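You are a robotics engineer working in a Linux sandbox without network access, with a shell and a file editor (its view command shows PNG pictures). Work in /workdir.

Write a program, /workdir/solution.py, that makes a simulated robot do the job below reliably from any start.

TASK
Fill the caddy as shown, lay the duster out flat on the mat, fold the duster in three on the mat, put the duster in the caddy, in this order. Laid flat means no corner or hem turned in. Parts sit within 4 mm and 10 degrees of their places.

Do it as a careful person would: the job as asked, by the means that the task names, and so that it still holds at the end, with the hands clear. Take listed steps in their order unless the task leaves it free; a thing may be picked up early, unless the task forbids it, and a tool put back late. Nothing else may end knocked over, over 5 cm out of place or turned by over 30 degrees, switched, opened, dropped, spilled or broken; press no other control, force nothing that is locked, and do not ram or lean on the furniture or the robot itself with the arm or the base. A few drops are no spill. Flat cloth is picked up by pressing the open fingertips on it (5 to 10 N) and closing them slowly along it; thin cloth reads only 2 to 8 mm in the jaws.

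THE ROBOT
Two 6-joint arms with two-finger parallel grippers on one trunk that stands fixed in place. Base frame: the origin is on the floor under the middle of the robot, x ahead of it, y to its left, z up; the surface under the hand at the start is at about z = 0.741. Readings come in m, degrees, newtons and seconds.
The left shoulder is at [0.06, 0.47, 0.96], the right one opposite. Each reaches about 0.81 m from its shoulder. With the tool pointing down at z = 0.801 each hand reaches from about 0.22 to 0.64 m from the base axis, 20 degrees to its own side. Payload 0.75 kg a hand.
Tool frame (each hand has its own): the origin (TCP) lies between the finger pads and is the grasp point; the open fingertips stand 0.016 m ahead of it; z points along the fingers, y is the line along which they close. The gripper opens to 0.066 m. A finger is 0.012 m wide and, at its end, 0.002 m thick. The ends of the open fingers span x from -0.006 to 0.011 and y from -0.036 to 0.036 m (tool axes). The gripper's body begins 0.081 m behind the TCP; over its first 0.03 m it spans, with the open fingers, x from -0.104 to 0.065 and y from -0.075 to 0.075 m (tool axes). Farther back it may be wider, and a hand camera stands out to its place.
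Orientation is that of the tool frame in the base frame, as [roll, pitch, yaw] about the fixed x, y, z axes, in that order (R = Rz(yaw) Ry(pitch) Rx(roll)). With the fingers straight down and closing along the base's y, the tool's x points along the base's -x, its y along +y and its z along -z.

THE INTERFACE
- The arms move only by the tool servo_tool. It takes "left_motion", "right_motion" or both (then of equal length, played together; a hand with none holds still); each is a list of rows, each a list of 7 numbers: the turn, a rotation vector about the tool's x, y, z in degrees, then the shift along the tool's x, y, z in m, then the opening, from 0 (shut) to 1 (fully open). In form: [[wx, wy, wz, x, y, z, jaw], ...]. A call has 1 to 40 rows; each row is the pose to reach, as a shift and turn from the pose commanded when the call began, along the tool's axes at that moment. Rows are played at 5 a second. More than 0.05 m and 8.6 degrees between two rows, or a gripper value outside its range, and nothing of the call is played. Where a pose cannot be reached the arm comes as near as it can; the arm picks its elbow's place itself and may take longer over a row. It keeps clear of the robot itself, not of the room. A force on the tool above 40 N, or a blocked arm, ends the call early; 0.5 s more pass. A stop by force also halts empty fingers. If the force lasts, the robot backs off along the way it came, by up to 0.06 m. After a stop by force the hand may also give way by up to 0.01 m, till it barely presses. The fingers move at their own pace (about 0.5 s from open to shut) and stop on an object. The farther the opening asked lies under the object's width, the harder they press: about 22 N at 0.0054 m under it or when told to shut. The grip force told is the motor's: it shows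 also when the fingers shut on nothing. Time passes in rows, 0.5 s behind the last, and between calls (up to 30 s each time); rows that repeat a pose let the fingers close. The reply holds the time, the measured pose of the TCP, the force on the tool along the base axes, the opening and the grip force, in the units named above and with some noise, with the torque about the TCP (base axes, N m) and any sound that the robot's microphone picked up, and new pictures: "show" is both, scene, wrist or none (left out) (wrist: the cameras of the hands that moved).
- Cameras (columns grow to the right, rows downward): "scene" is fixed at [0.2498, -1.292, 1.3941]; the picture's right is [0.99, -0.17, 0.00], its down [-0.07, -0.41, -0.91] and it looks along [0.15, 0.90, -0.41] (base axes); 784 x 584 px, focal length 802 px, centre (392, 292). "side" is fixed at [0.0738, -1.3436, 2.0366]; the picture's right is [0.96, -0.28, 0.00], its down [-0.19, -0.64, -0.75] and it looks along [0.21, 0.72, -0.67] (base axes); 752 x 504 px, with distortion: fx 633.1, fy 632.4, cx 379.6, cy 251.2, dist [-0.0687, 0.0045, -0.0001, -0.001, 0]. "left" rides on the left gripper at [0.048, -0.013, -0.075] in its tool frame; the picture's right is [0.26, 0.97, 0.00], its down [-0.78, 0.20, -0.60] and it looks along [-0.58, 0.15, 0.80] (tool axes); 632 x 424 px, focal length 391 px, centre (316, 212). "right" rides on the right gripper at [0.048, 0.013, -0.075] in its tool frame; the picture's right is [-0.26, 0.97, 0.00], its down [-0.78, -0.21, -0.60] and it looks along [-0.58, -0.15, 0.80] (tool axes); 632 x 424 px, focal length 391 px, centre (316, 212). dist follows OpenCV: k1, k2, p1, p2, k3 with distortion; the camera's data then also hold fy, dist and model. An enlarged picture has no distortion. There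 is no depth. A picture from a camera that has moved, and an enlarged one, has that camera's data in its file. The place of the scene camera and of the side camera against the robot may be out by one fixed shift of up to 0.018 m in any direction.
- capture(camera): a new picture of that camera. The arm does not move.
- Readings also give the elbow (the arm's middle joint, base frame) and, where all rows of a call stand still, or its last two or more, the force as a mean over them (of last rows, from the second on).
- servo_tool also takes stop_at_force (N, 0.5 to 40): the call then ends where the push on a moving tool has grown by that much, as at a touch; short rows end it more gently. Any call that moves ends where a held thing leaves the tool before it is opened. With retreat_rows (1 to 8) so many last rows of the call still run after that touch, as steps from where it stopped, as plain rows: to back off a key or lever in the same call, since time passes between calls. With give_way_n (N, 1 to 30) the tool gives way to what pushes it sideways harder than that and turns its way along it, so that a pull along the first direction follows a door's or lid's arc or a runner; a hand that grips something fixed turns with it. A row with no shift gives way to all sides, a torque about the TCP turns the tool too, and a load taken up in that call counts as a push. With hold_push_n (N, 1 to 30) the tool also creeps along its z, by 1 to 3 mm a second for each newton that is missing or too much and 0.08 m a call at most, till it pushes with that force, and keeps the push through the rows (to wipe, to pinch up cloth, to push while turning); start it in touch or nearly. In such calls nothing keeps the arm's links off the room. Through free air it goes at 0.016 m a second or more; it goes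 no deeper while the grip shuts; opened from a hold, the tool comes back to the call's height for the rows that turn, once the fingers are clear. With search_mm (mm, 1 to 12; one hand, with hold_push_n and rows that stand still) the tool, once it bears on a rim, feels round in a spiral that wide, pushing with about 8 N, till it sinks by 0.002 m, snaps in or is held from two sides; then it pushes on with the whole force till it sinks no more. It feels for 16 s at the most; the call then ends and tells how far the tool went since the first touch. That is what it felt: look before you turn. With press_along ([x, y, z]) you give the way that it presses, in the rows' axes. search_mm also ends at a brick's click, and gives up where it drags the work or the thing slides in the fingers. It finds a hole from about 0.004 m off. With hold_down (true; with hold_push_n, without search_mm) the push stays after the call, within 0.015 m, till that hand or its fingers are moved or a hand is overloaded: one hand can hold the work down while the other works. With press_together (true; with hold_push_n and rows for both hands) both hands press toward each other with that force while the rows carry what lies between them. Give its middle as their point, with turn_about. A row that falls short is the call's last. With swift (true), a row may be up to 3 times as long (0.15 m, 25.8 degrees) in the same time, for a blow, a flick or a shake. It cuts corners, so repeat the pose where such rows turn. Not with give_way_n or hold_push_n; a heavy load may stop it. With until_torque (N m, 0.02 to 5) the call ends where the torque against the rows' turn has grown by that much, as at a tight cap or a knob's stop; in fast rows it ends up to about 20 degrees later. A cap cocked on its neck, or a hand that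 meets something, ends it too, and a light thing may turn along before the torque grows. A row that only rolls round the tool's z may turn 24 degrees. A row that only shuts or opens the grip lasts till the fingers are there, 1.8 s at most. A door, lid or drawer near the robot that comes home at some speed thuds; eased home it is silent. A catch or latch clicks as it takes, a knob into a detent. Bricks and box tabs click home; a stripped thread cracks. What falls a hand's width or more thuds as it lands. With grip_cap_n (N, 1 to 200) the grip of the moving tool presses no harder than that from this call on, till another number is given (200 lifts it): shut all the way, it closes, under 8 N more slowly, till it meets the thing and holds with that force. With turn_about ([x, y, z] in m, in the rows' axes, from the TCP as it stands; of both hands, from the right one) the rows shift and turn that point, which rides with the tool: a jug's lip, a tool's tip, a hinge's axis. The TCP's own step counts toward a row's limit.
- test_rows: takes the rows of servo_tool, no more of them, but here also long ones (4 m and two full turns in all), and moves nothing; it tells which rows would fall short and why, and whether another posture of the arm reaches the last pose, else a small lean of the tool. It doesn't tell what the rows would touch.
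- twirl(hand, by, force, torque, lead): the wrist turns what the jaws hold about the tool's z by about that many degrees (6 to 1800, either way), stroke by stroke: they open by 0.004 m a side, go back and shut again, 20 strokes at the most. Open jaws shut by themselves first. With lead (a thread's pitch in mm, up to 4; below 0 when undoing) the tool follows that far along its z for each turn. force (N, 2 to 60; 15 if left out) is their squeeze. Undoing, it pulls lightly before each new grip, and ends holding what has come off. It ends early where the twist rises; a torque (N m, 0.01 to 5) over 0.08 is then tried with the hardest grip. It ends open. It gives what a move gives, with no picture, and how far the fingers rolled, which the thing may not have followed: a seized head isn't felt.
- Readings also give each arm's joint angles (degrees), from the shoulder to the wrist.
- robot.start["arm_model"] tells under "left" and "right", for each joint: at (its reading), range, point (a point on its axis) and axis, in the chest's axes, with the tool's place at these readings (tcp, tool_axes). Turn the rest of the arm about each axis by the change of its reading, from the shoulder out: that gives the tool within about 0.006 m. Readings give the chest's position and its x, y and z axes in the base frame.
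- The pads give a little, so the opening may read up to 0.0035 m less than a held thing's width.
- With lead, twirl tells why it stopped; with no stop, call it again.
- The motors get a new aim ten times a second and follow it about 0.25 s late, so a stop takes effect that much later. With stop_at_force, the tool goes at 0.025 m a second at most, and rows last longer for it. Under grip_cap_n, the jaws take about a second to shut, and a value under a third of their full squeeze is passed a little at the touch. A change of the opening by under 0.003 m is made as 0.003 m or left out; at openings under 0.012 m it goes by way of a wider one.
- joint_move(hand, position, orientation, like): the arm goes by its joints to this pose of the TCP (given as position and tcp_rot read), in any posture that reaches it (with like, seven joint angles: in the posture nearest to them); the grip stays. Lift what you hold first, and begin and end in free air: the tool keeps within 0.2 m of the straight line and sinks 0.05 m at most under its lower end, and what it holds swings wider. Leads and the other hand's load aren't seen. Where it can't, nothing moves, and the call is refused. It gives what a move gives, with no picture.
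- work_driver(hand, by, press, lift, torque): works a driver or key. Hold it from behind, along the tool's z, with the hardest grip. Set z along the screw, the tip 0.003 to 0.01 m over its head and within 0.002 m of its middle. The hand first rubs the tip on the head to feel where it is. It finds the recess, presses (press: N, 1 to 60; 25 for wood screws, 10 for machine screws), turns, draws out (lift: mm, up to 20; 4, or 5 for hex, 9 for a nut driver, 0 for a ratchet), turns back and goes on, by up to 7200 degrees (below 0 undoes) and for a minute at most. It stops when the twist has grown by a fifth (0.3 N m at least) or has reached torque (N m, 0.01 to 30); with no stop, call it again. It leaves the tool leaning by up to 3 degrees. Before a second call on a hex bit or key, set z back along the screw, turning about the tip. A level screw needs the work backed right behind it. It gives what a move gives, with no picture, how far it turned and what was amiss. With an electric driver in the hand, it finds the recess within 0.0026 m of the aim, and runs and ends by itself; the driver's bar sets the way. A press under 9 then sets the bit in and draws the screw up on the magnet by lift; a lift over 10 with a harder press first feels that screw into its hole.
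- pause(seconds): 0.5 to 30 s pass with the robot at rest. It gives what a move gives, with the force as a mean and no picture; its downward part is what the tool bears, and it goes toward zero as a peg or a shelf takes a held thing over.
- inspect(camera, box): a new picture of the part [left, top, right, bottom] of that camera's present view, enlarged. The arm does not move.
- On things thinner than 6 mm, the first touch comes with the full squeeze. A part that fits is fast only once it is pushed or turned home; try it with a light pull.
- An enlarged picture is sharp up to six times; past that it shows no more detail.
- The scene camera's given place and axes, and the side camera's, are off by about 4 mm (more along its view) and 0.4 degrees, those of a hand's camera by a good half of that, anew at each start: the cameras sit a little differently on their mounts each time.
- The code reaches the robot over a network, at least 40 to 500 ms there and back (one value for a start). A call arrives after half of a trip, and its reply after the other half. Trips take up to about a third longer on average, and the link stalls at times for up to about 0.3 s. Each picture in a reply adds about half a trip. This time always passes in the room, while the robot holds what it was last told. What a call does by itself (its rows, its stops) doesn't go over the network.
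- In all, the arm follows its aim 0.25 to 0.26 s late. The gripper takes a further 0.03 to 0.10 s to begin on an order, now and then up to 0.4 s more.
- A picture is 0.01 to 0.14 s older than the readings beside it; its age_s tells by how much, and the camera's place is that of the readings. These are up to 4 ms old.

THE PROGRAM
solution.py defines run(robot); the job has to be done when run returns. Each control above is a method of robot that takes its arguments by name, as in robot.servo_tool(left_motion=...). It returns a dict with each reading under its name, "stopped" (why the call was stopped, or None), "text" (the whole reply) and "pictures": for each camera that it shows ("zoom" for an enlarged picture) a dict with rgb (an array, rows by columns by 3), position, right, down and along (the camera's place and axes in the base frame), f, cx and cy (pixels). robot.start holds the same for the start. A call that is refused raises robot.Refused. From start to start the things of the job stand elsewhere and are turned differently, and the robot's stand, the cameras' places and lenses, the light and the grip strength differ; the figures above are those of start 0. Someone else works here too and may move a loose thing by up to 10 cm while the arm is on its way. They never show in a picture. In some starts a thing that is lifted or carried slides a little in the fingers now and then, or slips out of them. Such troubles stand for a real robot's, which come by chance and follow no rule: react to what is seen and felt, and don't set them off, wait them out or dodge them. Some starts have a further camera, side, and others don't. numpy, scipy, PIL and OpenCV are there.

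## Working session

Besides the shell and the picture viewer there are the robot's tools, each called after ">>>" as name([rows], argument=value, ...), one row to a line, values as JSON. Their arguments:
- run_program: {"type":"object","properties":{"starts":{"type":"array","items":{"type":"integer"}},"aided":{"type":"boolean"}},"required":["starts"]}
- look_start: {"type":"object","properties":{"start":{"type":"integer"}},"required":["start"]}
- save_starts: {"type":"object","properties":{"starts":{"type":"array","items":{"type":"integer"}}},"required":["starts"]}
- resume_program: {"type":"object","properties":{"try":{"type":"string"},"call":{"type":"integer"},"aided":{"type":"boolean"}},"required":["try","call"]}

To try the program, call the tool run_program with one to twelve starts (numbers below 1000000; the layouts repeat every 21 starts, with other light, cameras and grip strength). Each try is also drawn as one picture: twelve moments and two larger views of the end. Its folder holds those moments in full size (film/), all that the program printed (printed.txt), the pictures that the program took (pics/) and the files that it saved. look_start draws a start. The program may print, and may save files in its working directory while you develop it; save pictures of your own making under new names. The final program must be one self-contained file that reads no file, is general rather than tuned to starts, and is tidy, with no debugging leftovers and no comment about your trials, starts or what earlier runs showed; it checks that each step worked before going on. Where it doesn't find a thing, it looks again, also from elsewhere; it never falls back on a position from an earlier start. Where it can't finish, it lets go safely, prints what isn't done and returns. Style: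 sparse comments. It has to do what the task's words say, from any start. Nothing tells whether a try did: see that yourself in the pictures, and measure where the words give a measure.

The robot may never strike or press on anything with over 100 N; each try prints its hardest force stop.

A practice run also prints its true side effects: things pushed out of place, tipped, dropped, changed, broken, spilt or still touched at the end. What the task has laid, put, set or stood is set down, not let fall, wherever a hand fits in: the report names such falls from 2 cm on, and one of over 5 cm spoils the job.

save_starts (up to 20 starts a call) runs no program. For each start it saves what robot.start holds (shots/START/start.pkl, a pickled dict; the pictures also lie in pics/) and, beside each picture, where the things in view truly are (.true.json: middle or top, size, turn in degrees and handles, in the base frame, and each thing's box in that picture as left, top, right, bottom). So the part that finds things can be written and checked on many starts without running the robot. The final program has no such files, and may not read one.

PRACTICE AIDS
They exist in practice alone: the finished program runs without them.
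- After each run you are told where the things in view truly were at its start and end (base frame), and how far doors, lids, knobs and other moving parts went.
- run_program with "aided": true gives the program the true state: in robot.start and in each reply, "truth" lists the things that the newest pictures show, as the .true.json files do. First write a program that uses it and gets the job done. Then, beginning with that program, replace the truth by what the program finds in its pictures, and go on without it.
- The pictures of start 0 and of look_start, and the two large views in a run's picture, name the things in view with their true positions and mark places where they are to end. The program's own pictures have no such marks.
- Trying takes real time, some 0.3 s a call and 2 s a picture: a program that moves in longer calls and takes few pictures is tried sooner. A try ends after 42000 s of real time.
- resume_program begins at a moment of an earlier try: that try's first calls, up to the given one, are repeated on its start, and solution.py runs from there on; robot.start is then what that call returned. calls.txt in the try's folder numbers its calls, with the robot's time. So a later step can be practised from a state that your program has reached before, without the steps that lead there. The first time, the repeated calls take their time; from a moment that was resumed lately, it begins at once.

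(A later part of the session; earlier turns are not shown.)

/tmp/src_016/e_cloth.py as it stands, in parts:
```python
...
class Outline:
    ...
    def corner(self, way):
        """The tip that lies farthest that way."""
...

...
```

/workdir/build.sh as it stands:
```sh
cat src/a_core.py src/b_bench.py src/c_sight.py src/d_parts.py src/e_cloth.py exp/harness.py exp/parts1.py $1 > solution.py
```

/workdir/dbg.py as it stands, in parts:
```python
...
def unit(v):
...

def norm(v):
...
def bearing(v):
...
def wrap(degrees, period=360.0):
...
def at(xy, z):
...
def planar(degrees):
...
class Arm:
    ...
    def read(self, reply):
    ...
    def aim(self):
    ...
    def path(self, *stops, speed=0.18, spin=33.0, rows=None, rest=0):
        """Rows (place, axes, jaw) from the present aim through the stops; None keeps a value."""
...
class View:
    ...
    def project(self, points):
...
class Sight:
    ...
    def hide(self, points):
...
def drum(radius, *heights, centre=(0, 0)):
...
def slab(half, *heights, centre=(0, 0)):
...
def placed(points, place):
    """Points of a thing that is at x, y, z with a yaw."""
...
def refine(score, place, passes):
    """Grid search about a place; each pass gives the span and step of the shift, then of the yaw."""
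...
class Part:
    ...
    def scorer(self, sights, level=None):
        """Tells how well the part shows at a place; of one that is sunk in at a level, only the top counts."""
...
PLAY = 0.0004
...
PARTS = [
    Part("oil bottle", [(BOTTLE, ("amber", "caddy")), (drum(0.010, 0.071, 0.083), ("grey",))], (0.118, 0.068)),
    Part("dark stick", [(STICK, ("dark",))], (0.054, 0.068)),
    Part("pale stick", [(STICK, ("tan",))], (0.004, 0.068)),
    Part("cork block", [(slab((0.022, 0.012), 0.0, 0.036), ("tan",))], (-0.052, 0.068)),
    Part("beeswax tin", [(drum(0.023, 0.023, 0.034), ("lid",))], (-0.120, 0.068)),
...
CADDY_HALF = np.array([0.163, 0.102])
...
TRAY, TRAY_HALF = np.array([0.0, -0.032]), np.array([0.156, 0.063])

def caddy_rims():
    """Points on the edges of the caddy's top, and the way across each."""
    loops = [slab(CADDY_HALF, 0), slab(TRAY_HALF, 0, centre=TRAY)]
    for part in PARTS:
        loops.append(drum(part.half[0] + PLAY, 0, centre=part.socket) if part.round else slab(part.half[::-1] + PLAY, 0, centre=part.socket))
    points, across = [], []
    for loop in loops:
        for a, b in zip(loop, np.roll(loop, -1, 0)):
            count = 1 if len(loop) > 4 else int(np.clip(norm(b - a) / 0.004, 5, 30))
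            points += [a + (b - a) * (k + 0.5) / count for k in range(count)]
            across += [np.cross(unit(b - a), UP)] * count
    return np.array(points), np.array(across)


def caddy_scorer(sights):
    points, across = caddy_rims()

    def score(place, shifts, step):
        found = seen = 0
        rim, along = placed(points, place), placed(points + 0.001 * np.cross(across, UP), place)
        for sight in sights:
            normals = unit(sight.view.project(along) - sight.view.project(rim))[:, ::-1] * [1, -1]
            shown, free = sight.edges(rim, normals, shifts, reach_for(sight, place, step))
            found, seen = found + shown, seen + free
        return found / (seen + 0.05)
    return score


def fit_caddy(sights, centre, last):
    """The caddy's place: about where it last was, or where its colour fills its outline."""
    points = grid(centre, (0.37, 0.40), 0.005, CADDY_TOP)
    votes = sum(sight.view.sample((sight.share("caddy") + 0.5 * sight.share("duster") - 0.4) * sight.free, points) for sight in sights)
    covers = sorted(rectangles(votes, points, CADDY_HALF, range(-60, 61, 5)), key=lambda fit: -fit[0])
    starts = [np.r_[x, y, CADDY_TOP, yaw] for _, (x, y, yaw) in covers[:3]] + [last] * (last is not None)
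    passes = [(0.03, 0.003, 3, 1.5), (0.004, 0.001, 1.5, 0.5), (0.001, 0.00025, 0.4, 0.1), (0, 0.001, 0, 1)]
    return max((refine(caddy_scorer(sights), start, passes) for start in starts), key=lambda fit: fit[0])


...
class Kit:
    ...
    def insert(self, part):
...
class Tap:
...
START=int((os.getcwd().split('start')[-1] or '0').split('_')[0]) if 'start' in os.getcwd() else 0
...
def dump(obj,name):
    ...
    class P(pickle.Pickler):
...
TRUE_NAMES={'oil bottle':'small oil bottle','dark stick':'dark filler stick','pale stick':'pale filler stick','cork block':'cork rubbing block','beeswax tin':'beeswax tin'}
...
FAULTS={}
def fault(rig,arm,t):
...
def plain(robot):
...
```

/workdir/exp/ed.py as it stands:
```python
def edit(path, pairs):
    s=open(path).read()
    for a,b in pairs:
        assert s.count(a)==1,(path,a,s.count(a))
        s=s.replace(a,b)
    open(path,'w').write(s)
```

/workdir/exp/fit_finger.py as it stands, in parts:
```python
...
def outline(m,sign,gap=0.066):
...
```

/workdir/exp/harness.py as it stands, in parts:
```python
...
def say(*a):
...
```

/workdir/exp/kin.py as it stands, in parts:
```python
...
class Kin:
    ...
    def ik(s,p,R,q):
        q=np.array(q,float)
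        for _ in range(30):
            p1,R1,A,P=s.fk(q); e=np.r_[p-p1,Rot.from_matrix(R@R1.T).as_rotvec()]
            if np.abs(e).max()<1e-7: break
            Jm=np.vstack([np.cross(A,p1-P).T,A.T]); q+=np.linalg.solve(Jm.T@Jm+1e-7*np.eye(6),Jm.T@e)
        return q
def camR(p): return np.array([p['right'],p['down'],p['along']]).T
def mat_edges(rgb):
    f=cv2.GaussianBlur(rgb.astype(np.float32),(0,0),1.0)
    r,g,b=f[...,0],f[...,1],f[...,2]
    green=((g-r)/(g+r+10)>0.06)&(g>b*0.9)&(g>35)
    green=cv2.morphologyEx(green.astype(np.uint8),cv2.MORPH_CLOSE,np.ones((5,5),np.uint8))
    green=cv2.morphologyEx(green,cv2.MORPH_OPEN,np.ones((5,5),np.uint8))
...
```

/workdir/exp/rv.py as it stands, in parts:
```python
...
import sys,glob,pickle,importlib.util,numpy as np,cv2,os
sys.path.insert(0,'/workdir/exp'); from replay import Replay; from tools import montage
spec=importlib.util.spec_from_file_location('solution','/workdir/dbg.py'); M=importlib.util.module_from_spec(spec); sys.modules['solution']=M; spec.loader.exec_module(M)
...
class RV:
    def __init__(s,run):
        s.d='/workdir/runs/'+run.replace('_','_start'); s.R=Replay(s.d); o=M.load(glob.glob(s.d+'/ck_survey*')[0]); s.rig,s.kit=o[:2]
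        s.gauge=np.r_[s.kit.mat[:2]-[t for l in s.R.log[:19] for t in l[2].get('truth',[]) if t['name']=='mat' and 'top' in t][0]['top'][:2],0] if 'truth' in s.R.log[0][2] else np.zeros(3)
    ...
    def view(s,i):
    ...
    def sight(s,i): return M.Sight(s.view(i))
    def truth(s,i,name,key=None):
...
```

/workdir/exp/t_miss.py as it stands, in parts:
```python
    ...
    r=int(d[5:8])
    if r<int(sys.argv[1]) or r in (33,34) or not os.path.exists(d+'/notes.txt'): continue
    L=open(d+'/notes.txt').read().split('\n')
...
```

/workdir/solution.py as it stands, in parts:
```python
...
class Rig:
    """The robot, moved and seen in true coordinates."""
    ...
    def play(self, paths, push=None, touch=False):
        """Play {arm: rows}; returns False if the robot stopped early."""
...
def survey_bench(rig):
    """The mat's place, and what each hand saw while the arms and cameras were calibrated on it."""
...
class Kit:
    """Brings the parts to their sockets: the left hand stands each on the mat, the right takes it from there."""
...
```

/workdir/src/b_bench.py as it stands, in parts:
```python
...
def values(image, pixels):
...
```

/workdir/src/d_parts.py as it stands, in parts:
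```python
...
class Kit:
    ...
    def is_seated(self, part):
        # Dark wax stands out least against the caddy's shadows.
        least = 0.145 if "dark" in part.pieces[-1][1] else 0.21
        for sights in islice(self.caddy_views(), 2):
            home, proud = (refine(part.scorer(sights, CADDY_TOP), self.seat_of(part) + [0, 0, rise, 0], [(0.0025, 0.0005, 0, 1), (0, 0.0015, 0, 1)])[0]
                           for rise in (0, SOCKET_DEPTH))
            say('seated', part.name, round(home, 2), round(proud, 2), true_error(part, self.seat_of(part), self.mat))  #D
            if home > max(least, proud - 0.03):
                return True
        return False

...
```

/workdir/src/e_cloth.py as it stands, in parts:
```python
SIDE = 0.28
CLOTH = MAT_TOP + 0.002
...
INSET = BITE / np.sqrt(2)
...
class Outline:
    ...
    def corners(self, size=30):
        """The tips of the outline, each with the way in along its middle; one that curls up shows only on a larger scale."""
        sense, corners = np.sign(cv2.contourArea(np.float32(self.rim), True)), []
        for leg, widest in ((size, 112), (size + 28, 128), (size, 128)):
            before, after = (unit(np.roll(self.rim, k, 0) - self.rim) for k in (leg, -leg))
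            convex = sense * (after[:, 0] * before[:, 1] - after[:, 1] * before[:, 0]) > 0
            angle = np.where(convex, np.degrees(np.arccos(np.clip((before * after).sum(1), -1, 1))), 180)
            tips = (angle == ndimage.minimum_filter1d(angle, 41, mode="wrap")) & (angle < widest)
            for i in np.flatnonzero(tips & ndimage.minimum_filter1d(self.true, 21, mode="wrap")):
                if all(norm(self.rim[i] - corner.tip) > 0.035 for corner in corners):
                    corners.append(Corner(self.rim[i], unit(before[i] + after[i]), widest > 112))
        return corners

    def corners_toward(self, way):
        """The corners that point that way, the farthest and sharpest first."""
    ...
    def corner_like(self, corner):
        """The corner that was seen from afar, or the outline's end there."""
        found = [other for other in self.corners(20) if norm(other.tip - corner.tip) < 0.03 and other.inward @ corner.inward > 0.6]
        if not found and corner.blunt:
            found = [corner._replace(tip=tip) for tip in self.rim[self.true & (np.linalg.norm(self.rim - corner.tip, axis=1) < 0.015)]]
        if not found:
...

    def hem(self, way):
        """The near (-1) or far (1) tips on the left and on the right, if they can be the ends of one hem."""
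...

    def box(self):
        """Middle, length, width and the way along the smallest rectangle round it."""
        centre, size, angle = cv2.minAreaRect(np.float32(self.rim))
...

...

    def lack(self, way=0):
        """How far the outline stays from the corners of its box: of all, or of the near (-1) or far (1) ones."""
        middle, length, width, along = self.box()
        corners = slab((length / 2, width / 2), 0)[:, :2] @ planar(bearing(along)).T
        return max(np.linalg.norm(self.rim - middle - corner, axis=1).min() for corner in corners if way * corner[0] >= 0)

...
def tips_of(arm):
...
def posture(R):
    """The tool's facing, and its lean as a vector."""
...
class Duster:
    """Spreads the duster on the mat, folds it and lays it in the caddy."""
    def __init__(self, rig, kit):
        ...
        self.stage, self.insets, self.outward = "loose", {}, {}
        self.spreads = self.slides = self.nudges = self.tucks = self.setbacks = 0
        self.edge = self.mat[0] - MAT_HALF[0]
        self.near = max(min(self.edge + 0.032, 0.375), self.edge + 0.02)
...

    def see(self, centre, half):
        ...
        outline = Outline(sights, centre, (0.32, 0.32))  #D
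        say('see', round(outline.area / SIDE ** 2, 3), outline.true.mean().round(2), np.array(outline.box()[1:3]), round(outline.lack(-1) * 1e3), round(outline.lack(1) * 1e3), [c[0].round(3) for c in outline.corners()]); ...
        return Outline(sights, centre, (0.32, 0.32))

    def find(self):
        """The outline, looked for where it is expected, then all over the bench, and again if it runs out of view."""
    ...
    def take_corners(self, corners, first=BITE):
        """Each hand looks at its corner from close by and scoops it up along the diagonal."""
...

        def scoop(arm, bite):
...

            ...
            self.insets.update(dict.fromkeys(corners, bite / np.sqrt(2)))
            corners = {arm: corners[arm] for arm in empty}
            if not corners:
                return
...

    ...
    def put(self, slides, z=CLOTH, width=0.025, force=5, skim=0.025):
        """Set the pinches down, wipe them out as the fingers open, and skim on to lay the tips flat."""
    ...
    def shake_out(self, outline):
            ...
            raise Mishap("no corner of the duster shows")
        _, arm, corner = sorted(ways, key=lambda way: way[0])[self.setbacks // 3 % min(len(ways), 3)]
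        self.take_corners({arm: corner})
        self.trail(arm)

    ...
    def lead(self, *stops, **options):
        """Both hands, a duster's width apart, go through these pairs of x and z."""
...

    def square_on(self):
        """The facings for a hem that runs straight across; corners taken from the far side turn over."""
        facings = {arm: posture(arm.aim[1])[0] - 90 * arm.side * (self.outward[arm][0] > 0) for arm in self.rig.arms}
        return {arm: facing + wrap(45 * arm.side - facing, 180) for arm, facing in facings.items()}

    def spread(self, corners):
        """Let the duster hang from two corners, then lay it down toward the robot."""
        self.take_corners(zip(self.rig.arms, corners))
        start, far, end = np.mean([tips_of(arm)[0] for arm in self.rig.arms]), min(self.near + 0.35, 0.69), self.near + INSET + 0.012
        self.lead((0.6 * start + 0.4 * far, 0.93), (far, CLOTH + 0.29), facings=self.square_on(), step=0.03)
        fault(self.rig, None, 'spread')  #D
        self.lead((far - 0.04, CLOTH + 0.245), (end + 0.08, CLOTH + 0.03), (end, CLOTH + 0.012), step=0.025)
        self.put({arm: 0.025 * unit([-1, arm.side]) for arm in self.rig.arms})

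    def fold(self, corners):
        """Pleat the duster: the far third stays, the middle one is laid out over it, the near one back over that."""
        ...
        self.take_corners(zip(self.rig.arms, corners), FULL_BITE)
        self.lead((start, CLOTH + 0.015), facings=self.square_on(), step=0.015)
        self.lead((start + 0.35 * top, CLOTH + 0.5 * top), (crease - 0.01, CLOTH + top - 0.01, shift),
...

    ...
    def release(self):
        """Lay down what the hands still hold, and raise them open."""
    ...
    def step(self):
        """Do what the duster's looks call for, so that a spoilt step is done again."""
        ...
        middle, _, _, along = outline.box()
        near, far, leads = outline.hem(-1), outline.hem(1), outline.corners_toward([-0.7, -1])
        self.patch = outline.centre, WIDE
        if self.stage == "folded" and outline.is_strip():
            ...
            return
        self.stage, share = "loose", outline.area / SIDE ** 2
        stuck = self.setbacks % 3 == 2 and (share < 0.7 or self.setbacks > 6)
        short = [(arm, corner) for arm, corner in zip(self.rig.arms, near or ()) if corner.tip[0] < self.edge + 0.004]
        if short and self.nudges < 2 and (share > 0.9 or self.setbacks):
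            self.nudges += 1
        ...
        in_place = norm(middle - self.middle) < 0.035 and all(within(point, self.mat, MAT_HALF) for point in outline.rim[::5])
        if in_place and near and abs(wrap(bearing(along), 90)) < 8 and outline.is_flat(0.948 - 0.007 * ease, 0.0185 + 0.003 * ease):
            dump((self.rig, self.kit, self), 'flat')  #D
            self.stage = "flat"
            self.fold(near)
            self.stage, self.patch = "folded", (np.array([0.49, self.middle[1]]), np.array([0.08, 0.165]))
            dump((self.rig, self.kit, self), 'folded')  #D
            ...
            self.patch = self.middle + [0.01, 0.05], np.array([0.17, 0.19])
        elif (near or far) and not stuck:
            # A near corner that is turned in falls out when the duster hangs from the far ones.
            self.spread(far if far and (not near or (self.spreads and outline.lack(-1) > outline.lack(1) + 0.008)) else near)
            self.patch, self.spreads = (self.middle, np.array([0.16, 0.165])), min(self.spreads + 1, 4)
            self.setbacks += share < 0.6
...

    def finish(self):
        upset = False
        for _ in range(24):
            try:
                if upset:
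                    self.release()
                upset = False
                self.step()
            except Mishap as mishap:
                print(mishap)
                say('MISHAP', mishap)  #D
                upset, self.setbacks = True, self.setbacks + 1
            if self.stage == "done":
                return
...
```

View /tmp/m.png

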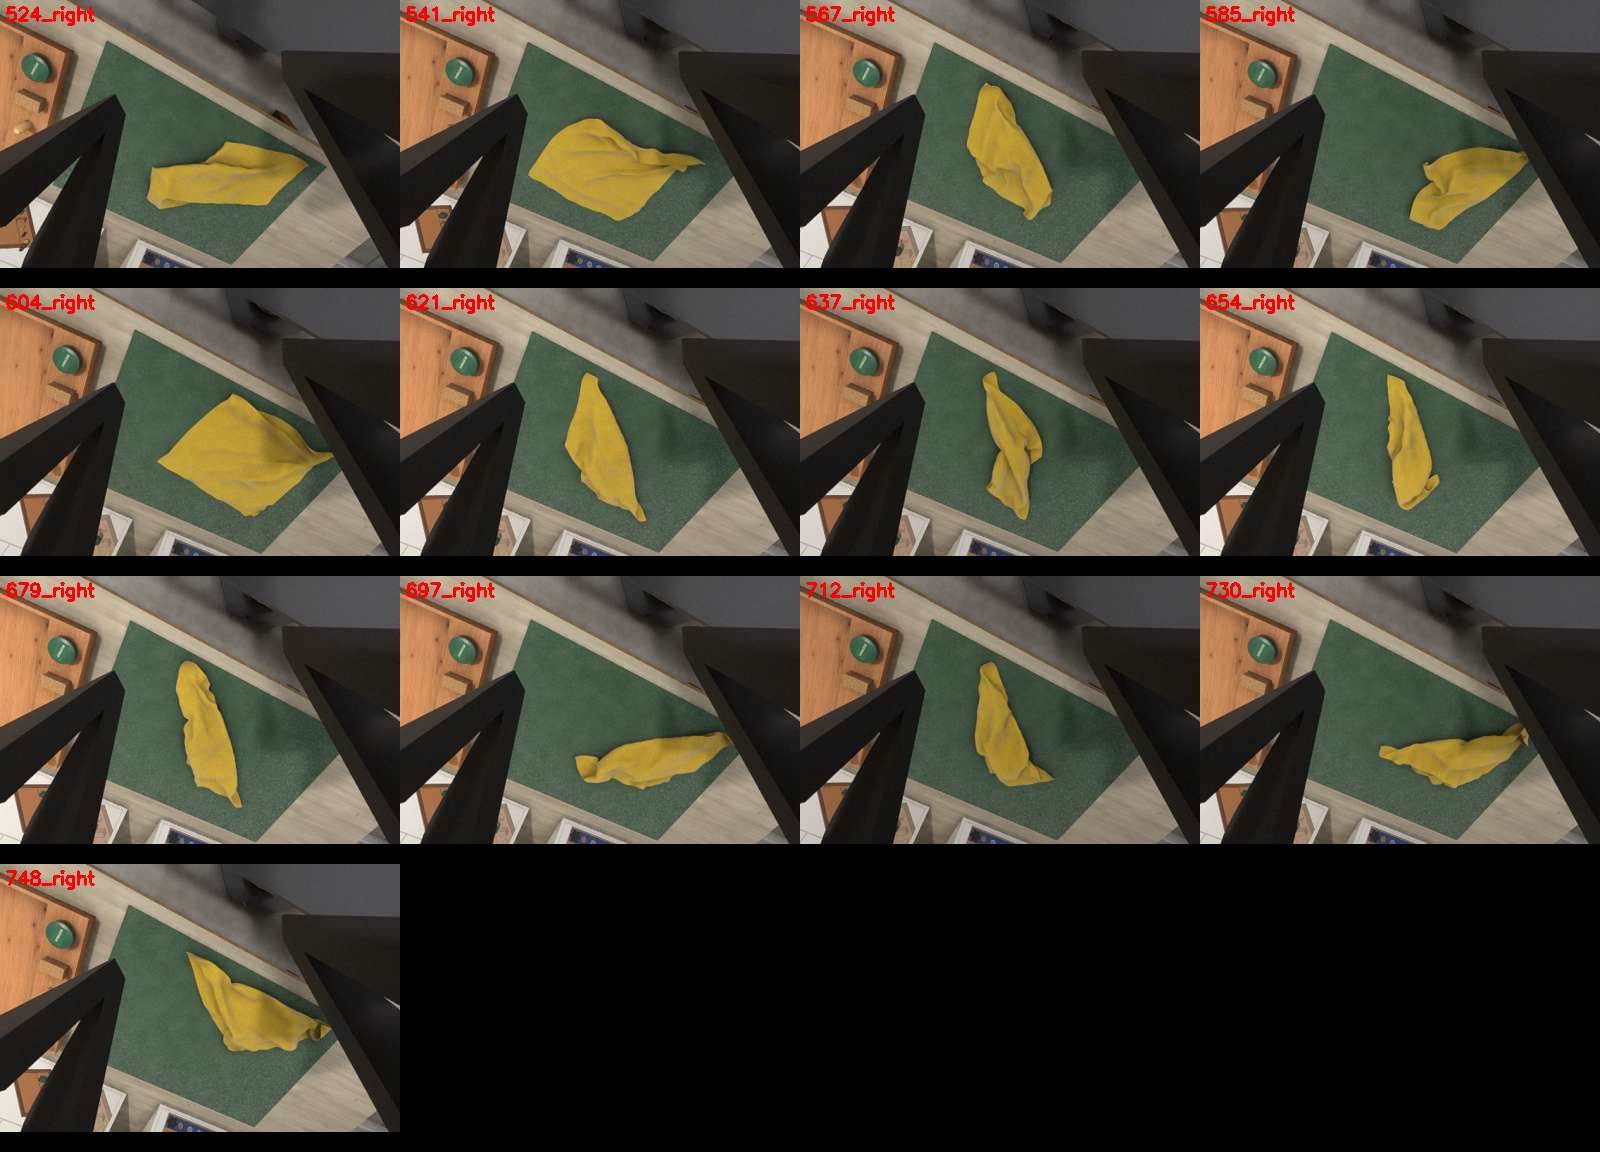

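```bash
cd /workdir && python - <<'EOF'
import sys; sys.path.insert(0,'exp')
from ed import edit
edit('src/c_sight.py',[
('''def caddy_rims():
    """Points on the edges of the caddy's top, and the way across each."""
    loops = [slab(CADDY_HALF, 0), slab(TRAY_HALF, 0, centre=TRAY)]
    for part in PARTS:
        loops.append(drum(part.half[0] + PLAY, 0, centre=part.socket) if part.round else slab(part.half[::-1] + PLAY, 0, centre=part.socket))
    points, across = [], []
''','''def mouth(part):
    return drum(part.half[0] + PLAY, 0, centre=part.socket) if part.round else slab(part.half[::-1] + PLAY, 0, centre=part.socket)


CADDY_LOOPS = [slab(CADDY_HALF, 0), slab(TRAY_HALF, 0, centre=TRAY)] + [mouth(part) for part in PARTS]


def caddy_rims(loops):
    """Points on these edges of the caddy's top, and the way across each."""
    points, across = [], []
'''),
('''def caddy_scorer(sights):
    points, across = caddy_rims()

''','''def caddy_scorer(sights, rims=caddy_rims(CADDY_LOOPS)):
    points, across = rims

'''),
('''def fit_caddy(sights, centre, last):
''','''def emptiness(sight, part, caddy):
    """How clearly the far rim of the part's socket shows, which the seated part would hide."""
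    points, across = caddy_rims([mouth(part)])
    away = unit((placed(at(part.socket, 0), caddy) - sight.view.c)[:2]) @ planar(caddy[3])
    far = across[:, :2] @ away > 0.6
    return refine(caddy_scorer([sight], (points[far], across[far])), caddy, [(0.001, 0.0005, 0, 1)])[0]


def fit_caddy(sights, centre, last):
'''),
])
EOF
grep -n "caddy_rims" src/*.py exp/*.py | head
cat > mkdbg.sh <<'EOF'
cat src/a_core.py src/b_bench.py src/c_sight.py src/d_parts.py src/e_cloth.py exp/harness.py exp/parts1.py exp/e15.py > dbg.py
EOF
sh mkdbg.sh
cat > exp/t_hole.py <<'EOF'
import sys; sys.path.insert(0,'/workdir/exp')
from rv import *
import re
from multiprocessing import Pool
def one(d):
    run=d.split('/')[-1].replace('_start','_'); out=[]
    try: r=RV(run)
    except Exception as e: return out
    L=open(d+'/notes.txt').read().split('\n'); names=[p.name for p in M.PARTS]
    for a,b in zip(L,L[1:]):
        m=re.match(r'\[(\d+) t=\d+\] seated (\w+ \w+) (\S+) (\S+)',b); c=re.search(r'caddy (\S+) \[(.*?)\]',a)
        if not(m and c): continue
        s=r.sight(int(m[1])); caddy=np.array(c[2].split(),float); k=names.index(m[2])
        for j,p in enumerate(M.PARTS):
            seat=np.r_[M.placed(M.at(p.socket,-0.016),caddy),caddy[3]+90]
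            home,proud=(M.refine(p.scorer([s],M.CADDY_TOP),seat+[0,0,h,0],[(0.0025,0.0005,0,1),(0,0.0015,0,1)])[0] for h in(0,0.016))
            t=r.truth(int(m[1]),M.TRUE_NAMES[p.name]) if 'truth' in r.R.log[0][2] else None
            filled=(np.linalg.norm(np.array(t['centre'][:2])+r.gauge[:2]-seat[:2])<0.012) if t else (j<=k)
            out.append((run,int(m[1]),j,bool(filled),M.emptiness(s,p,caddy),home,proud))
    return out
ds=[d for d in sorted(glob.glob('/workdir/runs/0*_start*')) if int(d.split('/')[-1][:3])>=int(sys.argv[1]) and glob.glob(d+'/ck_survey*') and '] seated' in open(d+'/notes.txt').read()]
with Pool(8) as P: rows=sum(P.map(one,ds),[])
pickle.dump(rows,open('/tmp/hole.pkl','wb'))
print(len(ds),'runs')
for j,p in enumerate(M.PARTS):
    for f in(False,True):
        q=[r for r in rows if r[2]==j and r[3]==f]
        if q:
            e=np.array([r[4:] for r in q]); print(p.name,f,len(q),'hole',np.percentile(e[:,0],[0,2,50,98,100]).round(2),'home',np.percentile(e[:,1],[0,2,50,98,100]).round(2),'proud',np.percentile(e[:,2],[0,50,100]).round(2),q[e[:,0].argmax() if f else e[:,0].argmin()][:2])
EOF
nproc; time python exp/t_hole.py 19
```

```text
src/c_sight.py:216:def caddy_rims(loops):
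src/c_sight.py:227:def caddy_scorer(sights, rims=caddy_rims(CADDY_LOOPS)):
src/c_sight.py:243:    points, across = caddy_rims([mouth(part)])
2
42 runs
oil bottle False 27 hole [0.94 0.94 0.95 0.95 0.95] home [-0.07 -0.06  0.01  0.01  0.01] proud [-0.09 -0.02  0.02] ('021_117', 55)
oil bottle True 228 hole [0.05 0.05 0.22 0.74 0.83] home [0.24 0.29 0.46 0.54 0.56] proud [-0.05  0.24  0.38] ('031_180', 291)
dark stick False 67 hole [0.94 0.94 0.95 0.95 0.95] home [0.06 0.06 0.08 0.1  0.13] proud [0.05 0.07 0.1 ] ('022_144', 65)
dark stick True 188 hole [0.15 0.17 0.25 0.43 0.45] home [0.2  0.22 0.33 0.44 0.46] proud [0.13 0.19 0.26] ('019_106', 266)
pale stick False 105 hole [0.94 0.94 0.95 0.95 0.95] home [-0.05 -0.01  0.07  0.1   0.1 ] proud [-0.05  0.06  0.09] ('022_144', 111)
pale stick True 150 hole [0.11 0.12 0.17 0.3  0.32] home [0.36 0.4  0.51 0.58 0.6 ] proud [0.27 0.35 0.46] ('022_141', 210)
cork block False 155 hole [0.91 0.93 0.95 0.95 0.95] home [-0.08 -0.01  0.09  0.15  0.15] proud [-0.07  0.06  0.11] ('022_144', 160)
cork block True 100 hole [0.07 0.08 0.17 0.59 0.75] home [0.3  0.32 0.42 0.53 0.57] proud [0.15 0.25 0.47] ('019_110', 211)
beeswax tin False 221 hole [0.14 0.84 0.94 0.95 0.95] home [0.07 0.07 0.12 0.12 0.12] proud [0.03 0.07 0.08] ('019_107', 175)
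beeswax tin True 34 hole [0.19 0.22 0.48 0.68 0.72] home [0.47 0.47 0.57 0.66 0.66] proud [0.27 0.36 0.43] ('019_109', 247)
real	0m25.564s
user	0m40.815s
sys	0m1.705s
```

```bash
cd /workdir && grep -n "def values" -A6 src/b_bench.py && python - <<'EOF'
import sys; sys.path.insert(0,'exp')
from ed import edit
edit('src/c_sight.py',[
('''def emptiness(sight, part, caddy):
    """How clearly the far rim of the part's socket shows, which the seated part would hide."""
''','''def is_plugged(sight, part, caddy):
    """Whether something that stands in the part's socket hides its far rim."""
'''),
('''    return refine(caddy_scorer([sight], (points[far], across[far])), caddy, [(0.001, 0.0005, 0, 1)])[0]
''','''    shown, _ = refine(caddy_scorer([sight], (points[far], across[far])), caddy, [(0.001, 0.0005, 0, 1)])
    say('rim', part.name, round(shown, 2))  #D
    return shown < 0.45 and values(sight.free, sight.view.project(placed(points, caddy))).min() > 0.5
'''),
])
edit('src/d_parts.py',[
('''            if home > max(least, proud - 0.03):
                return True
''','''            [is_plugged(sights[0], other, self.caddy) for other in PARTS[PARTS.index(part):][:2]]  #D
            # In glare, a pale part hardly differs from the caddy.
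            if proud < max(least, home + 0.03) and (home > least or is_plugged(sights[0], part, self.caddy)):
                return True
'''),
])
edit('src/e_cloth.py',[
('''np.linalg.norm(self.rim - corner.tip, axis=1) < 0.015)]]''','''np.linalg.norm(self.rim - corner.tip, axis=1) < 0.022)]]'''),
('''    def box(self):
''','''    def flaw(self, hem):
        """How far the outline between these corners is from a whole, straight hem."""
        i, j = (np.linalg.norm(self.rim - corner.tip, axis=1).argmin() for corner in hem)
        arc, chord = 0.001 * min(abs(i - j), len(self.rim) - abs(i - j)), norm(self.rim[i] - self.rim[j])
        return abs(chord - SIDE) + arc - chord + 0.01 * sum(corner.blunt for corner in hem)

    def box(self):
'''),
('''    def lack(self, way=0):
        """How far the outline stays from the corners of its box: of all, or of the near (-1) or far (1) ones."""
''','''    def lack(self):
        """How far the outline stays from the corners of its box."""
'''),
(''' for corner in corners if way * corner[0] >= 0)''',''' for corner in corners)'''),
('''round(outline.lack(-1) * 1e3), round(outline.lack(1) * 1e3), ''','''round(outline.lack() * 1e3), round(wrap(bearing(outline.box()[3]), 90)), [outline.hem(w) and round(outline.flaw(outline.hem(w)) * 1e3) for w in (-1, 1)], '''),
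('''        self.spreads = self.slides = self.nudges = self.tucks = self.setbacks = 0
''','''        self.spreads = self.slides = self.nudges = self.tucks = self.setbacks = self.balks = self.last_hem = 0
'''),
('''            corners = {arm: corners[arm] for arm in empty}
''','''            # A miss may curl the corner up.
            corners = {arm: corners[arm]._replace(blunt=True) for arm in empty}
'''),
('''    def square_on(self):
        """The facings for a hem that runs straight across; corners taken from the far side turn over."""
        facings = {arm: posture(arm.aim[1])[0] - 90 * arm.side * (self.outward[arm][0] > 0) for arm in self.rig.arms}
        return {arm: facing + wrap(45 * arm.side - facing, 180) for arm, facing in facings.items()}

    def spread(self, corners):
        """Let the duster hang from two corners, then lay it down toward the robot."""
        self.take_corners(zip(self.rig.arms, corners))
        start, far, end = np.mean([tips_of(arm)[0] for arm in self.rig.arms]), min(self.near + 0.35, 0.69), self.near + INSET + 0.012
        self.lead((0.6 * start + 0.4 * far, 0.93), (far, CLOTH + 0.29), facings=self.square_on(), step=0.03)
        fault(self.rig, None, 'spread')  #D
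        self.lead((far - 0.04, CLOTH + 0.245), (end + 0.08, CLOTH + 0.03), (end, CLOTH + 0.012), step=0.025)
        self.put({arm: 0.025 * unit([-1, arm.side]) for arm in self.rig.arms})
''','''    def square_on(self, way):
        """The facings for a near (-1) or far (1) hem that runs straight across."""
        facings = {arm: posture(arm.aim[1])[0] for arm in self.rig.arms}
        return {arm: facing + wrap(-45 * way * arm.side - facing, 180) for arm, facing in facings.items()}

    def spread(self, corners, way):
        """Let the duster hang from its near (-1) or far (1) corners, then lay it down toward that side."""
        say('SPREAD', way)  #D
        self.take_corners(zip(self.rig.arms, corners))
        start, end = np.mean([tips_of(arm)[0] for arm in self.rig.arms]), self.middle[0] + way * (SIDE / 2 - INSET - 0.012)
        hang = np.clip(self.middle[0] - way * 0.21, 0.24, 0.69)
        self.lead((0.6 * start + 0.4 * hang, 0.93), (hang, CLOTH + 0.29), facings=self.square_on(way), step=0.03)
        fault(self.rig, None, 'spread')  #D
        self.lead((hang + 0.04 * way, CLOTH + 0.245), (end - 0.08 * way, CLOTH + 0.03), (end, CLOTH + 0.012), step=0.025)
        self.put({arm: 0.025 * unit([way, arm.side]) for arm in self.rig.arms})
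'''),
('''facings=self.square_on(), step=0.015)''','''facings=self.square_on(-1), step=0.015)'''),
('''        near, far, leads = outline.hem(-1), outline.hem(1), outline.corners_toward([-0.7, -1])
''','''        hems, leads = {way: hem for way in (-1, 1) if (hem := outline.hem(way))}, outline.corners_toward([-0.7, -1])
'''),
('''        self.stage, share = "loose", outline.area / SIDE ** 2
        stuck = self.setbacks % 3 == 2 and (share < 0.7 or self.setbacks > 6)
        short = [(arm, corner) for arm, corner in zip(self.rig.arms, near or ()) if corner.tip[0] < self.edge + 0.004]
''','''        self.stage, share, near = "loose", outline.area / SIDE ** 2, hems.get(-1, ())
        stuck = self.balks > 3 or (self.setbacks % 3 == 2 and share < 0.6)
        short = [(arm, corner) for arm, corner in zip(self.rig.arms, near) if corner.tip[0] < self.edge + 0.004]
'''),
('''abs(wrap(bearing(along), 90)) < 8 and outline''','''abs(wrap(bearing(along), 90)) < 8 + 1.5 * ease and outline'''),
('''            self.stage = "flat"
            self.fold(near)
''','''            # From here on, a corner that the fingers have curled is no reason to spread it again.
            self.stage, self.spreads = "flat", 4
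            self.fold(near)
'''),
('''        elif (near or far) and not stuck:
            # A near corner that is turned in falls out when the duster hangs from the far ones.
            self.spread(far if far and (not near or (self.spreads and outline.lack(-1) > outline.lack(1) + 0.008)) else near)
''','''        elif hems and not stuck:
            # What is turned in along one hem falls out when the duster hangs from the other.
            cost = lambda way: outline.flaw(hems[way]) + 0.012 * (1 + 3 * self.balks) * (way == self.last_hem) if self.last_hem else way
            self.last_hem = min(hems, key=cost)
            self.spread(hems[self.last_hem], self.last_hem)
'''),
('''        upset = False
        for _ in range(24):
            try:
                if upset:
                    self.release()
                upset = False
                self.step()
            except Mishap as mishap:
                print(mishap)
                say('MISHAP', mishap)  #D
                upset, self.setbacks = True, self.setbacks + 1
''','''        for _ in range(30):
            try:
                if self.balks:
                    self.release()
                self.step()
                self.balks = 0
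            except Mishap as mishap:
                print(mishap)
                say('MISHAP', mishap)  #D
                self.balks, self.setbacks = self.balks + 1, self.setbacks + 1
'''),
('''        _, arm, corner = sorted(ways, key=lambda way: way[0])[self.setbacks // 3 % min(len(ways), 3)]
''','''        _, arm, corner = sorted(ways, key=lambda way: way[0])[self.setbacks // 3 % min(len(ways), 3)]
        say('SHAKE', arm.name)  #D
'''),
])
EOF
grep -n "^V\b\|V\.get" exp/harness.py src/*.py; grep -l FAULTS exp/e*.py | xargs tail -n +1 | head -60
```

```text
79:def values(image, pixels):
80-    where = [pixels[..., 1], pixels[..., 0]]
81-    if image.ndim == 2:
82-        return ndimage.map_coordinates(image, where, order=1, mode="nearest")
83-    return np.stack([values(image[..., k], pixels) for k in range(image.shape[2])], -1)
84-
85-
src/e_cloth.py:392:            least = 1 if slack == 0.015 and V.get('force') else least  #D
def main(robot):
    rig=Rig(robot); kit=Kit(rig,*survey_bench(rig)); dump((rig,kit),'survey'); rng=np.random.default_rng(START)
    def drop(rig,arm):
        if arm is not rig.right: return False
        h=kit.hold; spot=at([rng.uniform(0.33,0.42),rng.uniform(-0.16,-0.07)],MAT_TOP+0.03); f=arm.facing(spot)
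        go(rig,arm,h.pose(spot,f)); a=rng.uniform(0,360); tilt=(50 if h.part.name[0]=='c' else 30)*heading(a)
        rig.move(arm,h.pose(spot,f,tilt*[1,0.6]),spin=30); rig.move(arm,(None,None,1.0),rest=3); rig.move(arm,(arm.aim[0]+0.05*UP,),h.pose(spot+0.05*UP,f)); return True
    def slide(rig,arm):
        if arm is not rig.right: return False
        h=kit.hold; d={'o':0.025,'d':0.016,'p':0.014}[h.part.name[0]]; f=h.place()[3]-h.twist; foot=at(h.place(),MAT_TOP)
        rig.play({arm:arm.path(h.pose(foot,f),speed=0.04)},push={arm:3}); rig.move(arm,(None,None,h.jaw(0.004)),rest=2); rig.move(arm,(arm.aim[0]+d*UP,),speed=0.04)
        rig.play({arm:arm.path((None,None,0.0),rows=3,rest=2)},touch=True); rig.move(arm,h.pose(foot+0.049*UP,f)); return True
    for k,f in [((0,drop),(1,drop)),((3,drop),(0,slide)),((2,drop),(0,drop)),((1,slide),(3,drop))][START%4]:
        FAULTS[PARTS[k].name]=f
        try: kit.fit_in(PARTS[k])
        except Failed as e: say('FAILED',e); kit.release()
    print('done')
```

```bash
cd /workdir && python - <<'EOF'
import sys; sys.path.insert(0,'exp')
from ed import edit
edit('src/e_cloth.py',[("""            least = 1 if slack == 0.015 and V.get('force') else least  #D
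""","")])
EOF
cat > exp/e24.py <<'EOF'
MODE={169:'far',183:'far',184:'far',170:'drop',180:'drop',181:'drop1',171:'drop1'}
def main(robot):
    mode=MODE.get(START)
    if not mode: return plain(robot)
    rig=Rig(robot); kit=Kit(rig,*survey_bench(rig)); dump((rig,kit),'survey'); D=Duster(rig,kit)
    D.stow=lambda o:None; D.tuck=lambda s:'done'
    real=globals()['dump']; globals()['dump']=lambda o,n:say('checkpoint',n)
    def drop(arms):
        def f(rig,_):
            rig.play({a:a.path((None,None,1.0),rows=2,rest=2) for a in arms}); return True
        return f
    if mode=='drop': FAULTS['spread']=drop(rig.arms)
    if mode=='drop1': FAULTS['spread']=drop([rig.arms[START%2]])
    try:
        if mode=='far':
            for _ in range(5):
                if not D.spreads: D.step()
            o=D.find(); D.spread(o.hem(1),1); D.last_hem=1; D.spreads=2
        D.finish(); print('done')
    except Failed as e: say('FAILED',e); print(e)
EOF
sh build.sh exp/e24.py && sh mkdbg.sh && python -c "
import importlib.util,sys
spec=importlib.util.spec_from_file_location('solution','/workdir/solution.py'); M=importlib.util.module_from_spec(spec); sys.modules['solution']=M; spec.loader.exec_module(M); print('ok')"; cat exp/mock.py | head -40
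```

```text
ok
"""Kinematic stand-in with a painter's renderer: mock.py run START"""
import sys,os,pickle,numpy as np,importlib.util,cv2,gc,time
sys.path.insert(0,'/workdir/exp'); from replay import Replay
from scipy.spatial.transform import Rotation as Rot
N=['small oil bottle','dark filler stick','pale filler stick','cork rubbing block','beeswax tin']
COL=dict(amber=(105,58,22),grey=(66,67,69),dark=(60,42,33),tan=(170,135,88),lid=(60,119,90))
class Mock:
    class Refused(Exception): pass
    def __init__(s,d,M):
        s.R=Replay(d); s.start=s.R.start; s.n=18; s.M=M; s.last=s.start; s.pics=dict(s.start['pictures']); s.rig=None; s.shots=0
        s.arms={k:M.Arm(k,s.start) for k in('left','right')}; s.T={}
        for l in s.R.log[:19]:
            for t in l[2].get('truth',[]): s.T[t['name']+('/top' if 'top' in t else '')]=t
        s.mat=np.array(s.T['mat/top']['top']); s.held={}; s.drops=0; s.calls=0
        s.parts={p:[np.r_[s.T[n]['centre'][:2],0.74],M.turn(np.radians(s.T[n]['yaw'])*M.UP)] for p,n in zip(M.PARTS,N)}
        s.caddy=np.r_[s.T['caddy']['centre'][:2],0.77,s.T['caddy']['yaw']+90]; s.cloth=np.array(s.T['duster']['own_corners']); s.cloth[:,2]=0.747
    def render(s,name):
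        M=s.M; a=s.arms[name]; p,R=a.reading; C=R@a.eye[1]
        pic=dict(s.pics[name],position=p+R@a.eye[0],right=C[:,0],down=C[:,1],along=C[:,2]); v=s.rig.view(name,pic)
        im=np.full((424,632,3),(182,173,151),np.uint8)
        def fill(P,c):
            P=P[((P-v.c)@v.C[:,2])>0.01]
            if len(P)>2: cv2.fillConvexPoly(im,cv2.convexHull(np.clip(v.project(P)*8,-1e5,1e5).round().astype(np.int32)),c,cv2.LINE_AA,3)
        dense=lambda P:np.vstack([np.linspace(a,b,12) for a,b in zip(P,np.roll(P,1,0))])
        fill(dense(M.slab(M.MAT_HALF,0.743,centre=s.mat[:2])),(80,105,85)); fill(dense(M.placed(M.slab(M.CADDY_HALF,0),s.caddy)),(198,143,98))
        fill(dense(M.placed(M.slab(M.TRAY_HALF,0,centre=M.TRAY),s.caddy)),(130,90,58))
        for q in M.PARTS: fill(M.placed(M.drum(q.half[0],0,centre=q.socket) if q.round else M.slab(q.half[::-1],0,centre=q.socket),s.caddy),(80,52,33))
        fill(dense(s.cloth),(199,172,60))
        for q,(c,A) in sorted(s.parts.items(),key=lambda x:-np.linalg.norm(x[1][0]-v.c)):
            for P,m in q.pieces:
                W=P@A.T+c
                if c[2]<0.76 and np.linalg.norm(c[:2]-M.placed(M.at(q.socket,0),s.caddy)[:2])<0.005: W[:,2]=np.maximum(W[:,2],0.77)
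                fill(W,COL[m[0]])
        for side in(1,-1): fill(v.tool[0]+(M.FINGER*[0.85,0.9,1]+[0,v.gap/2+0.001,-0.001])*[1,side,1]@v.tool[1].T,(25,25,25))
        s.shots+=1; cv2.imwrite(f'{s.shots:03d}.jpg',im[:,:,::-1])
        return dict(pic,rgb=np.clip(im/s.rig.gain[name],0,255).astype(np.uint8))
    def __getattr__(s,name):
        M=s.M
        def call(**kw):
            if s.R.i<s.n:
```

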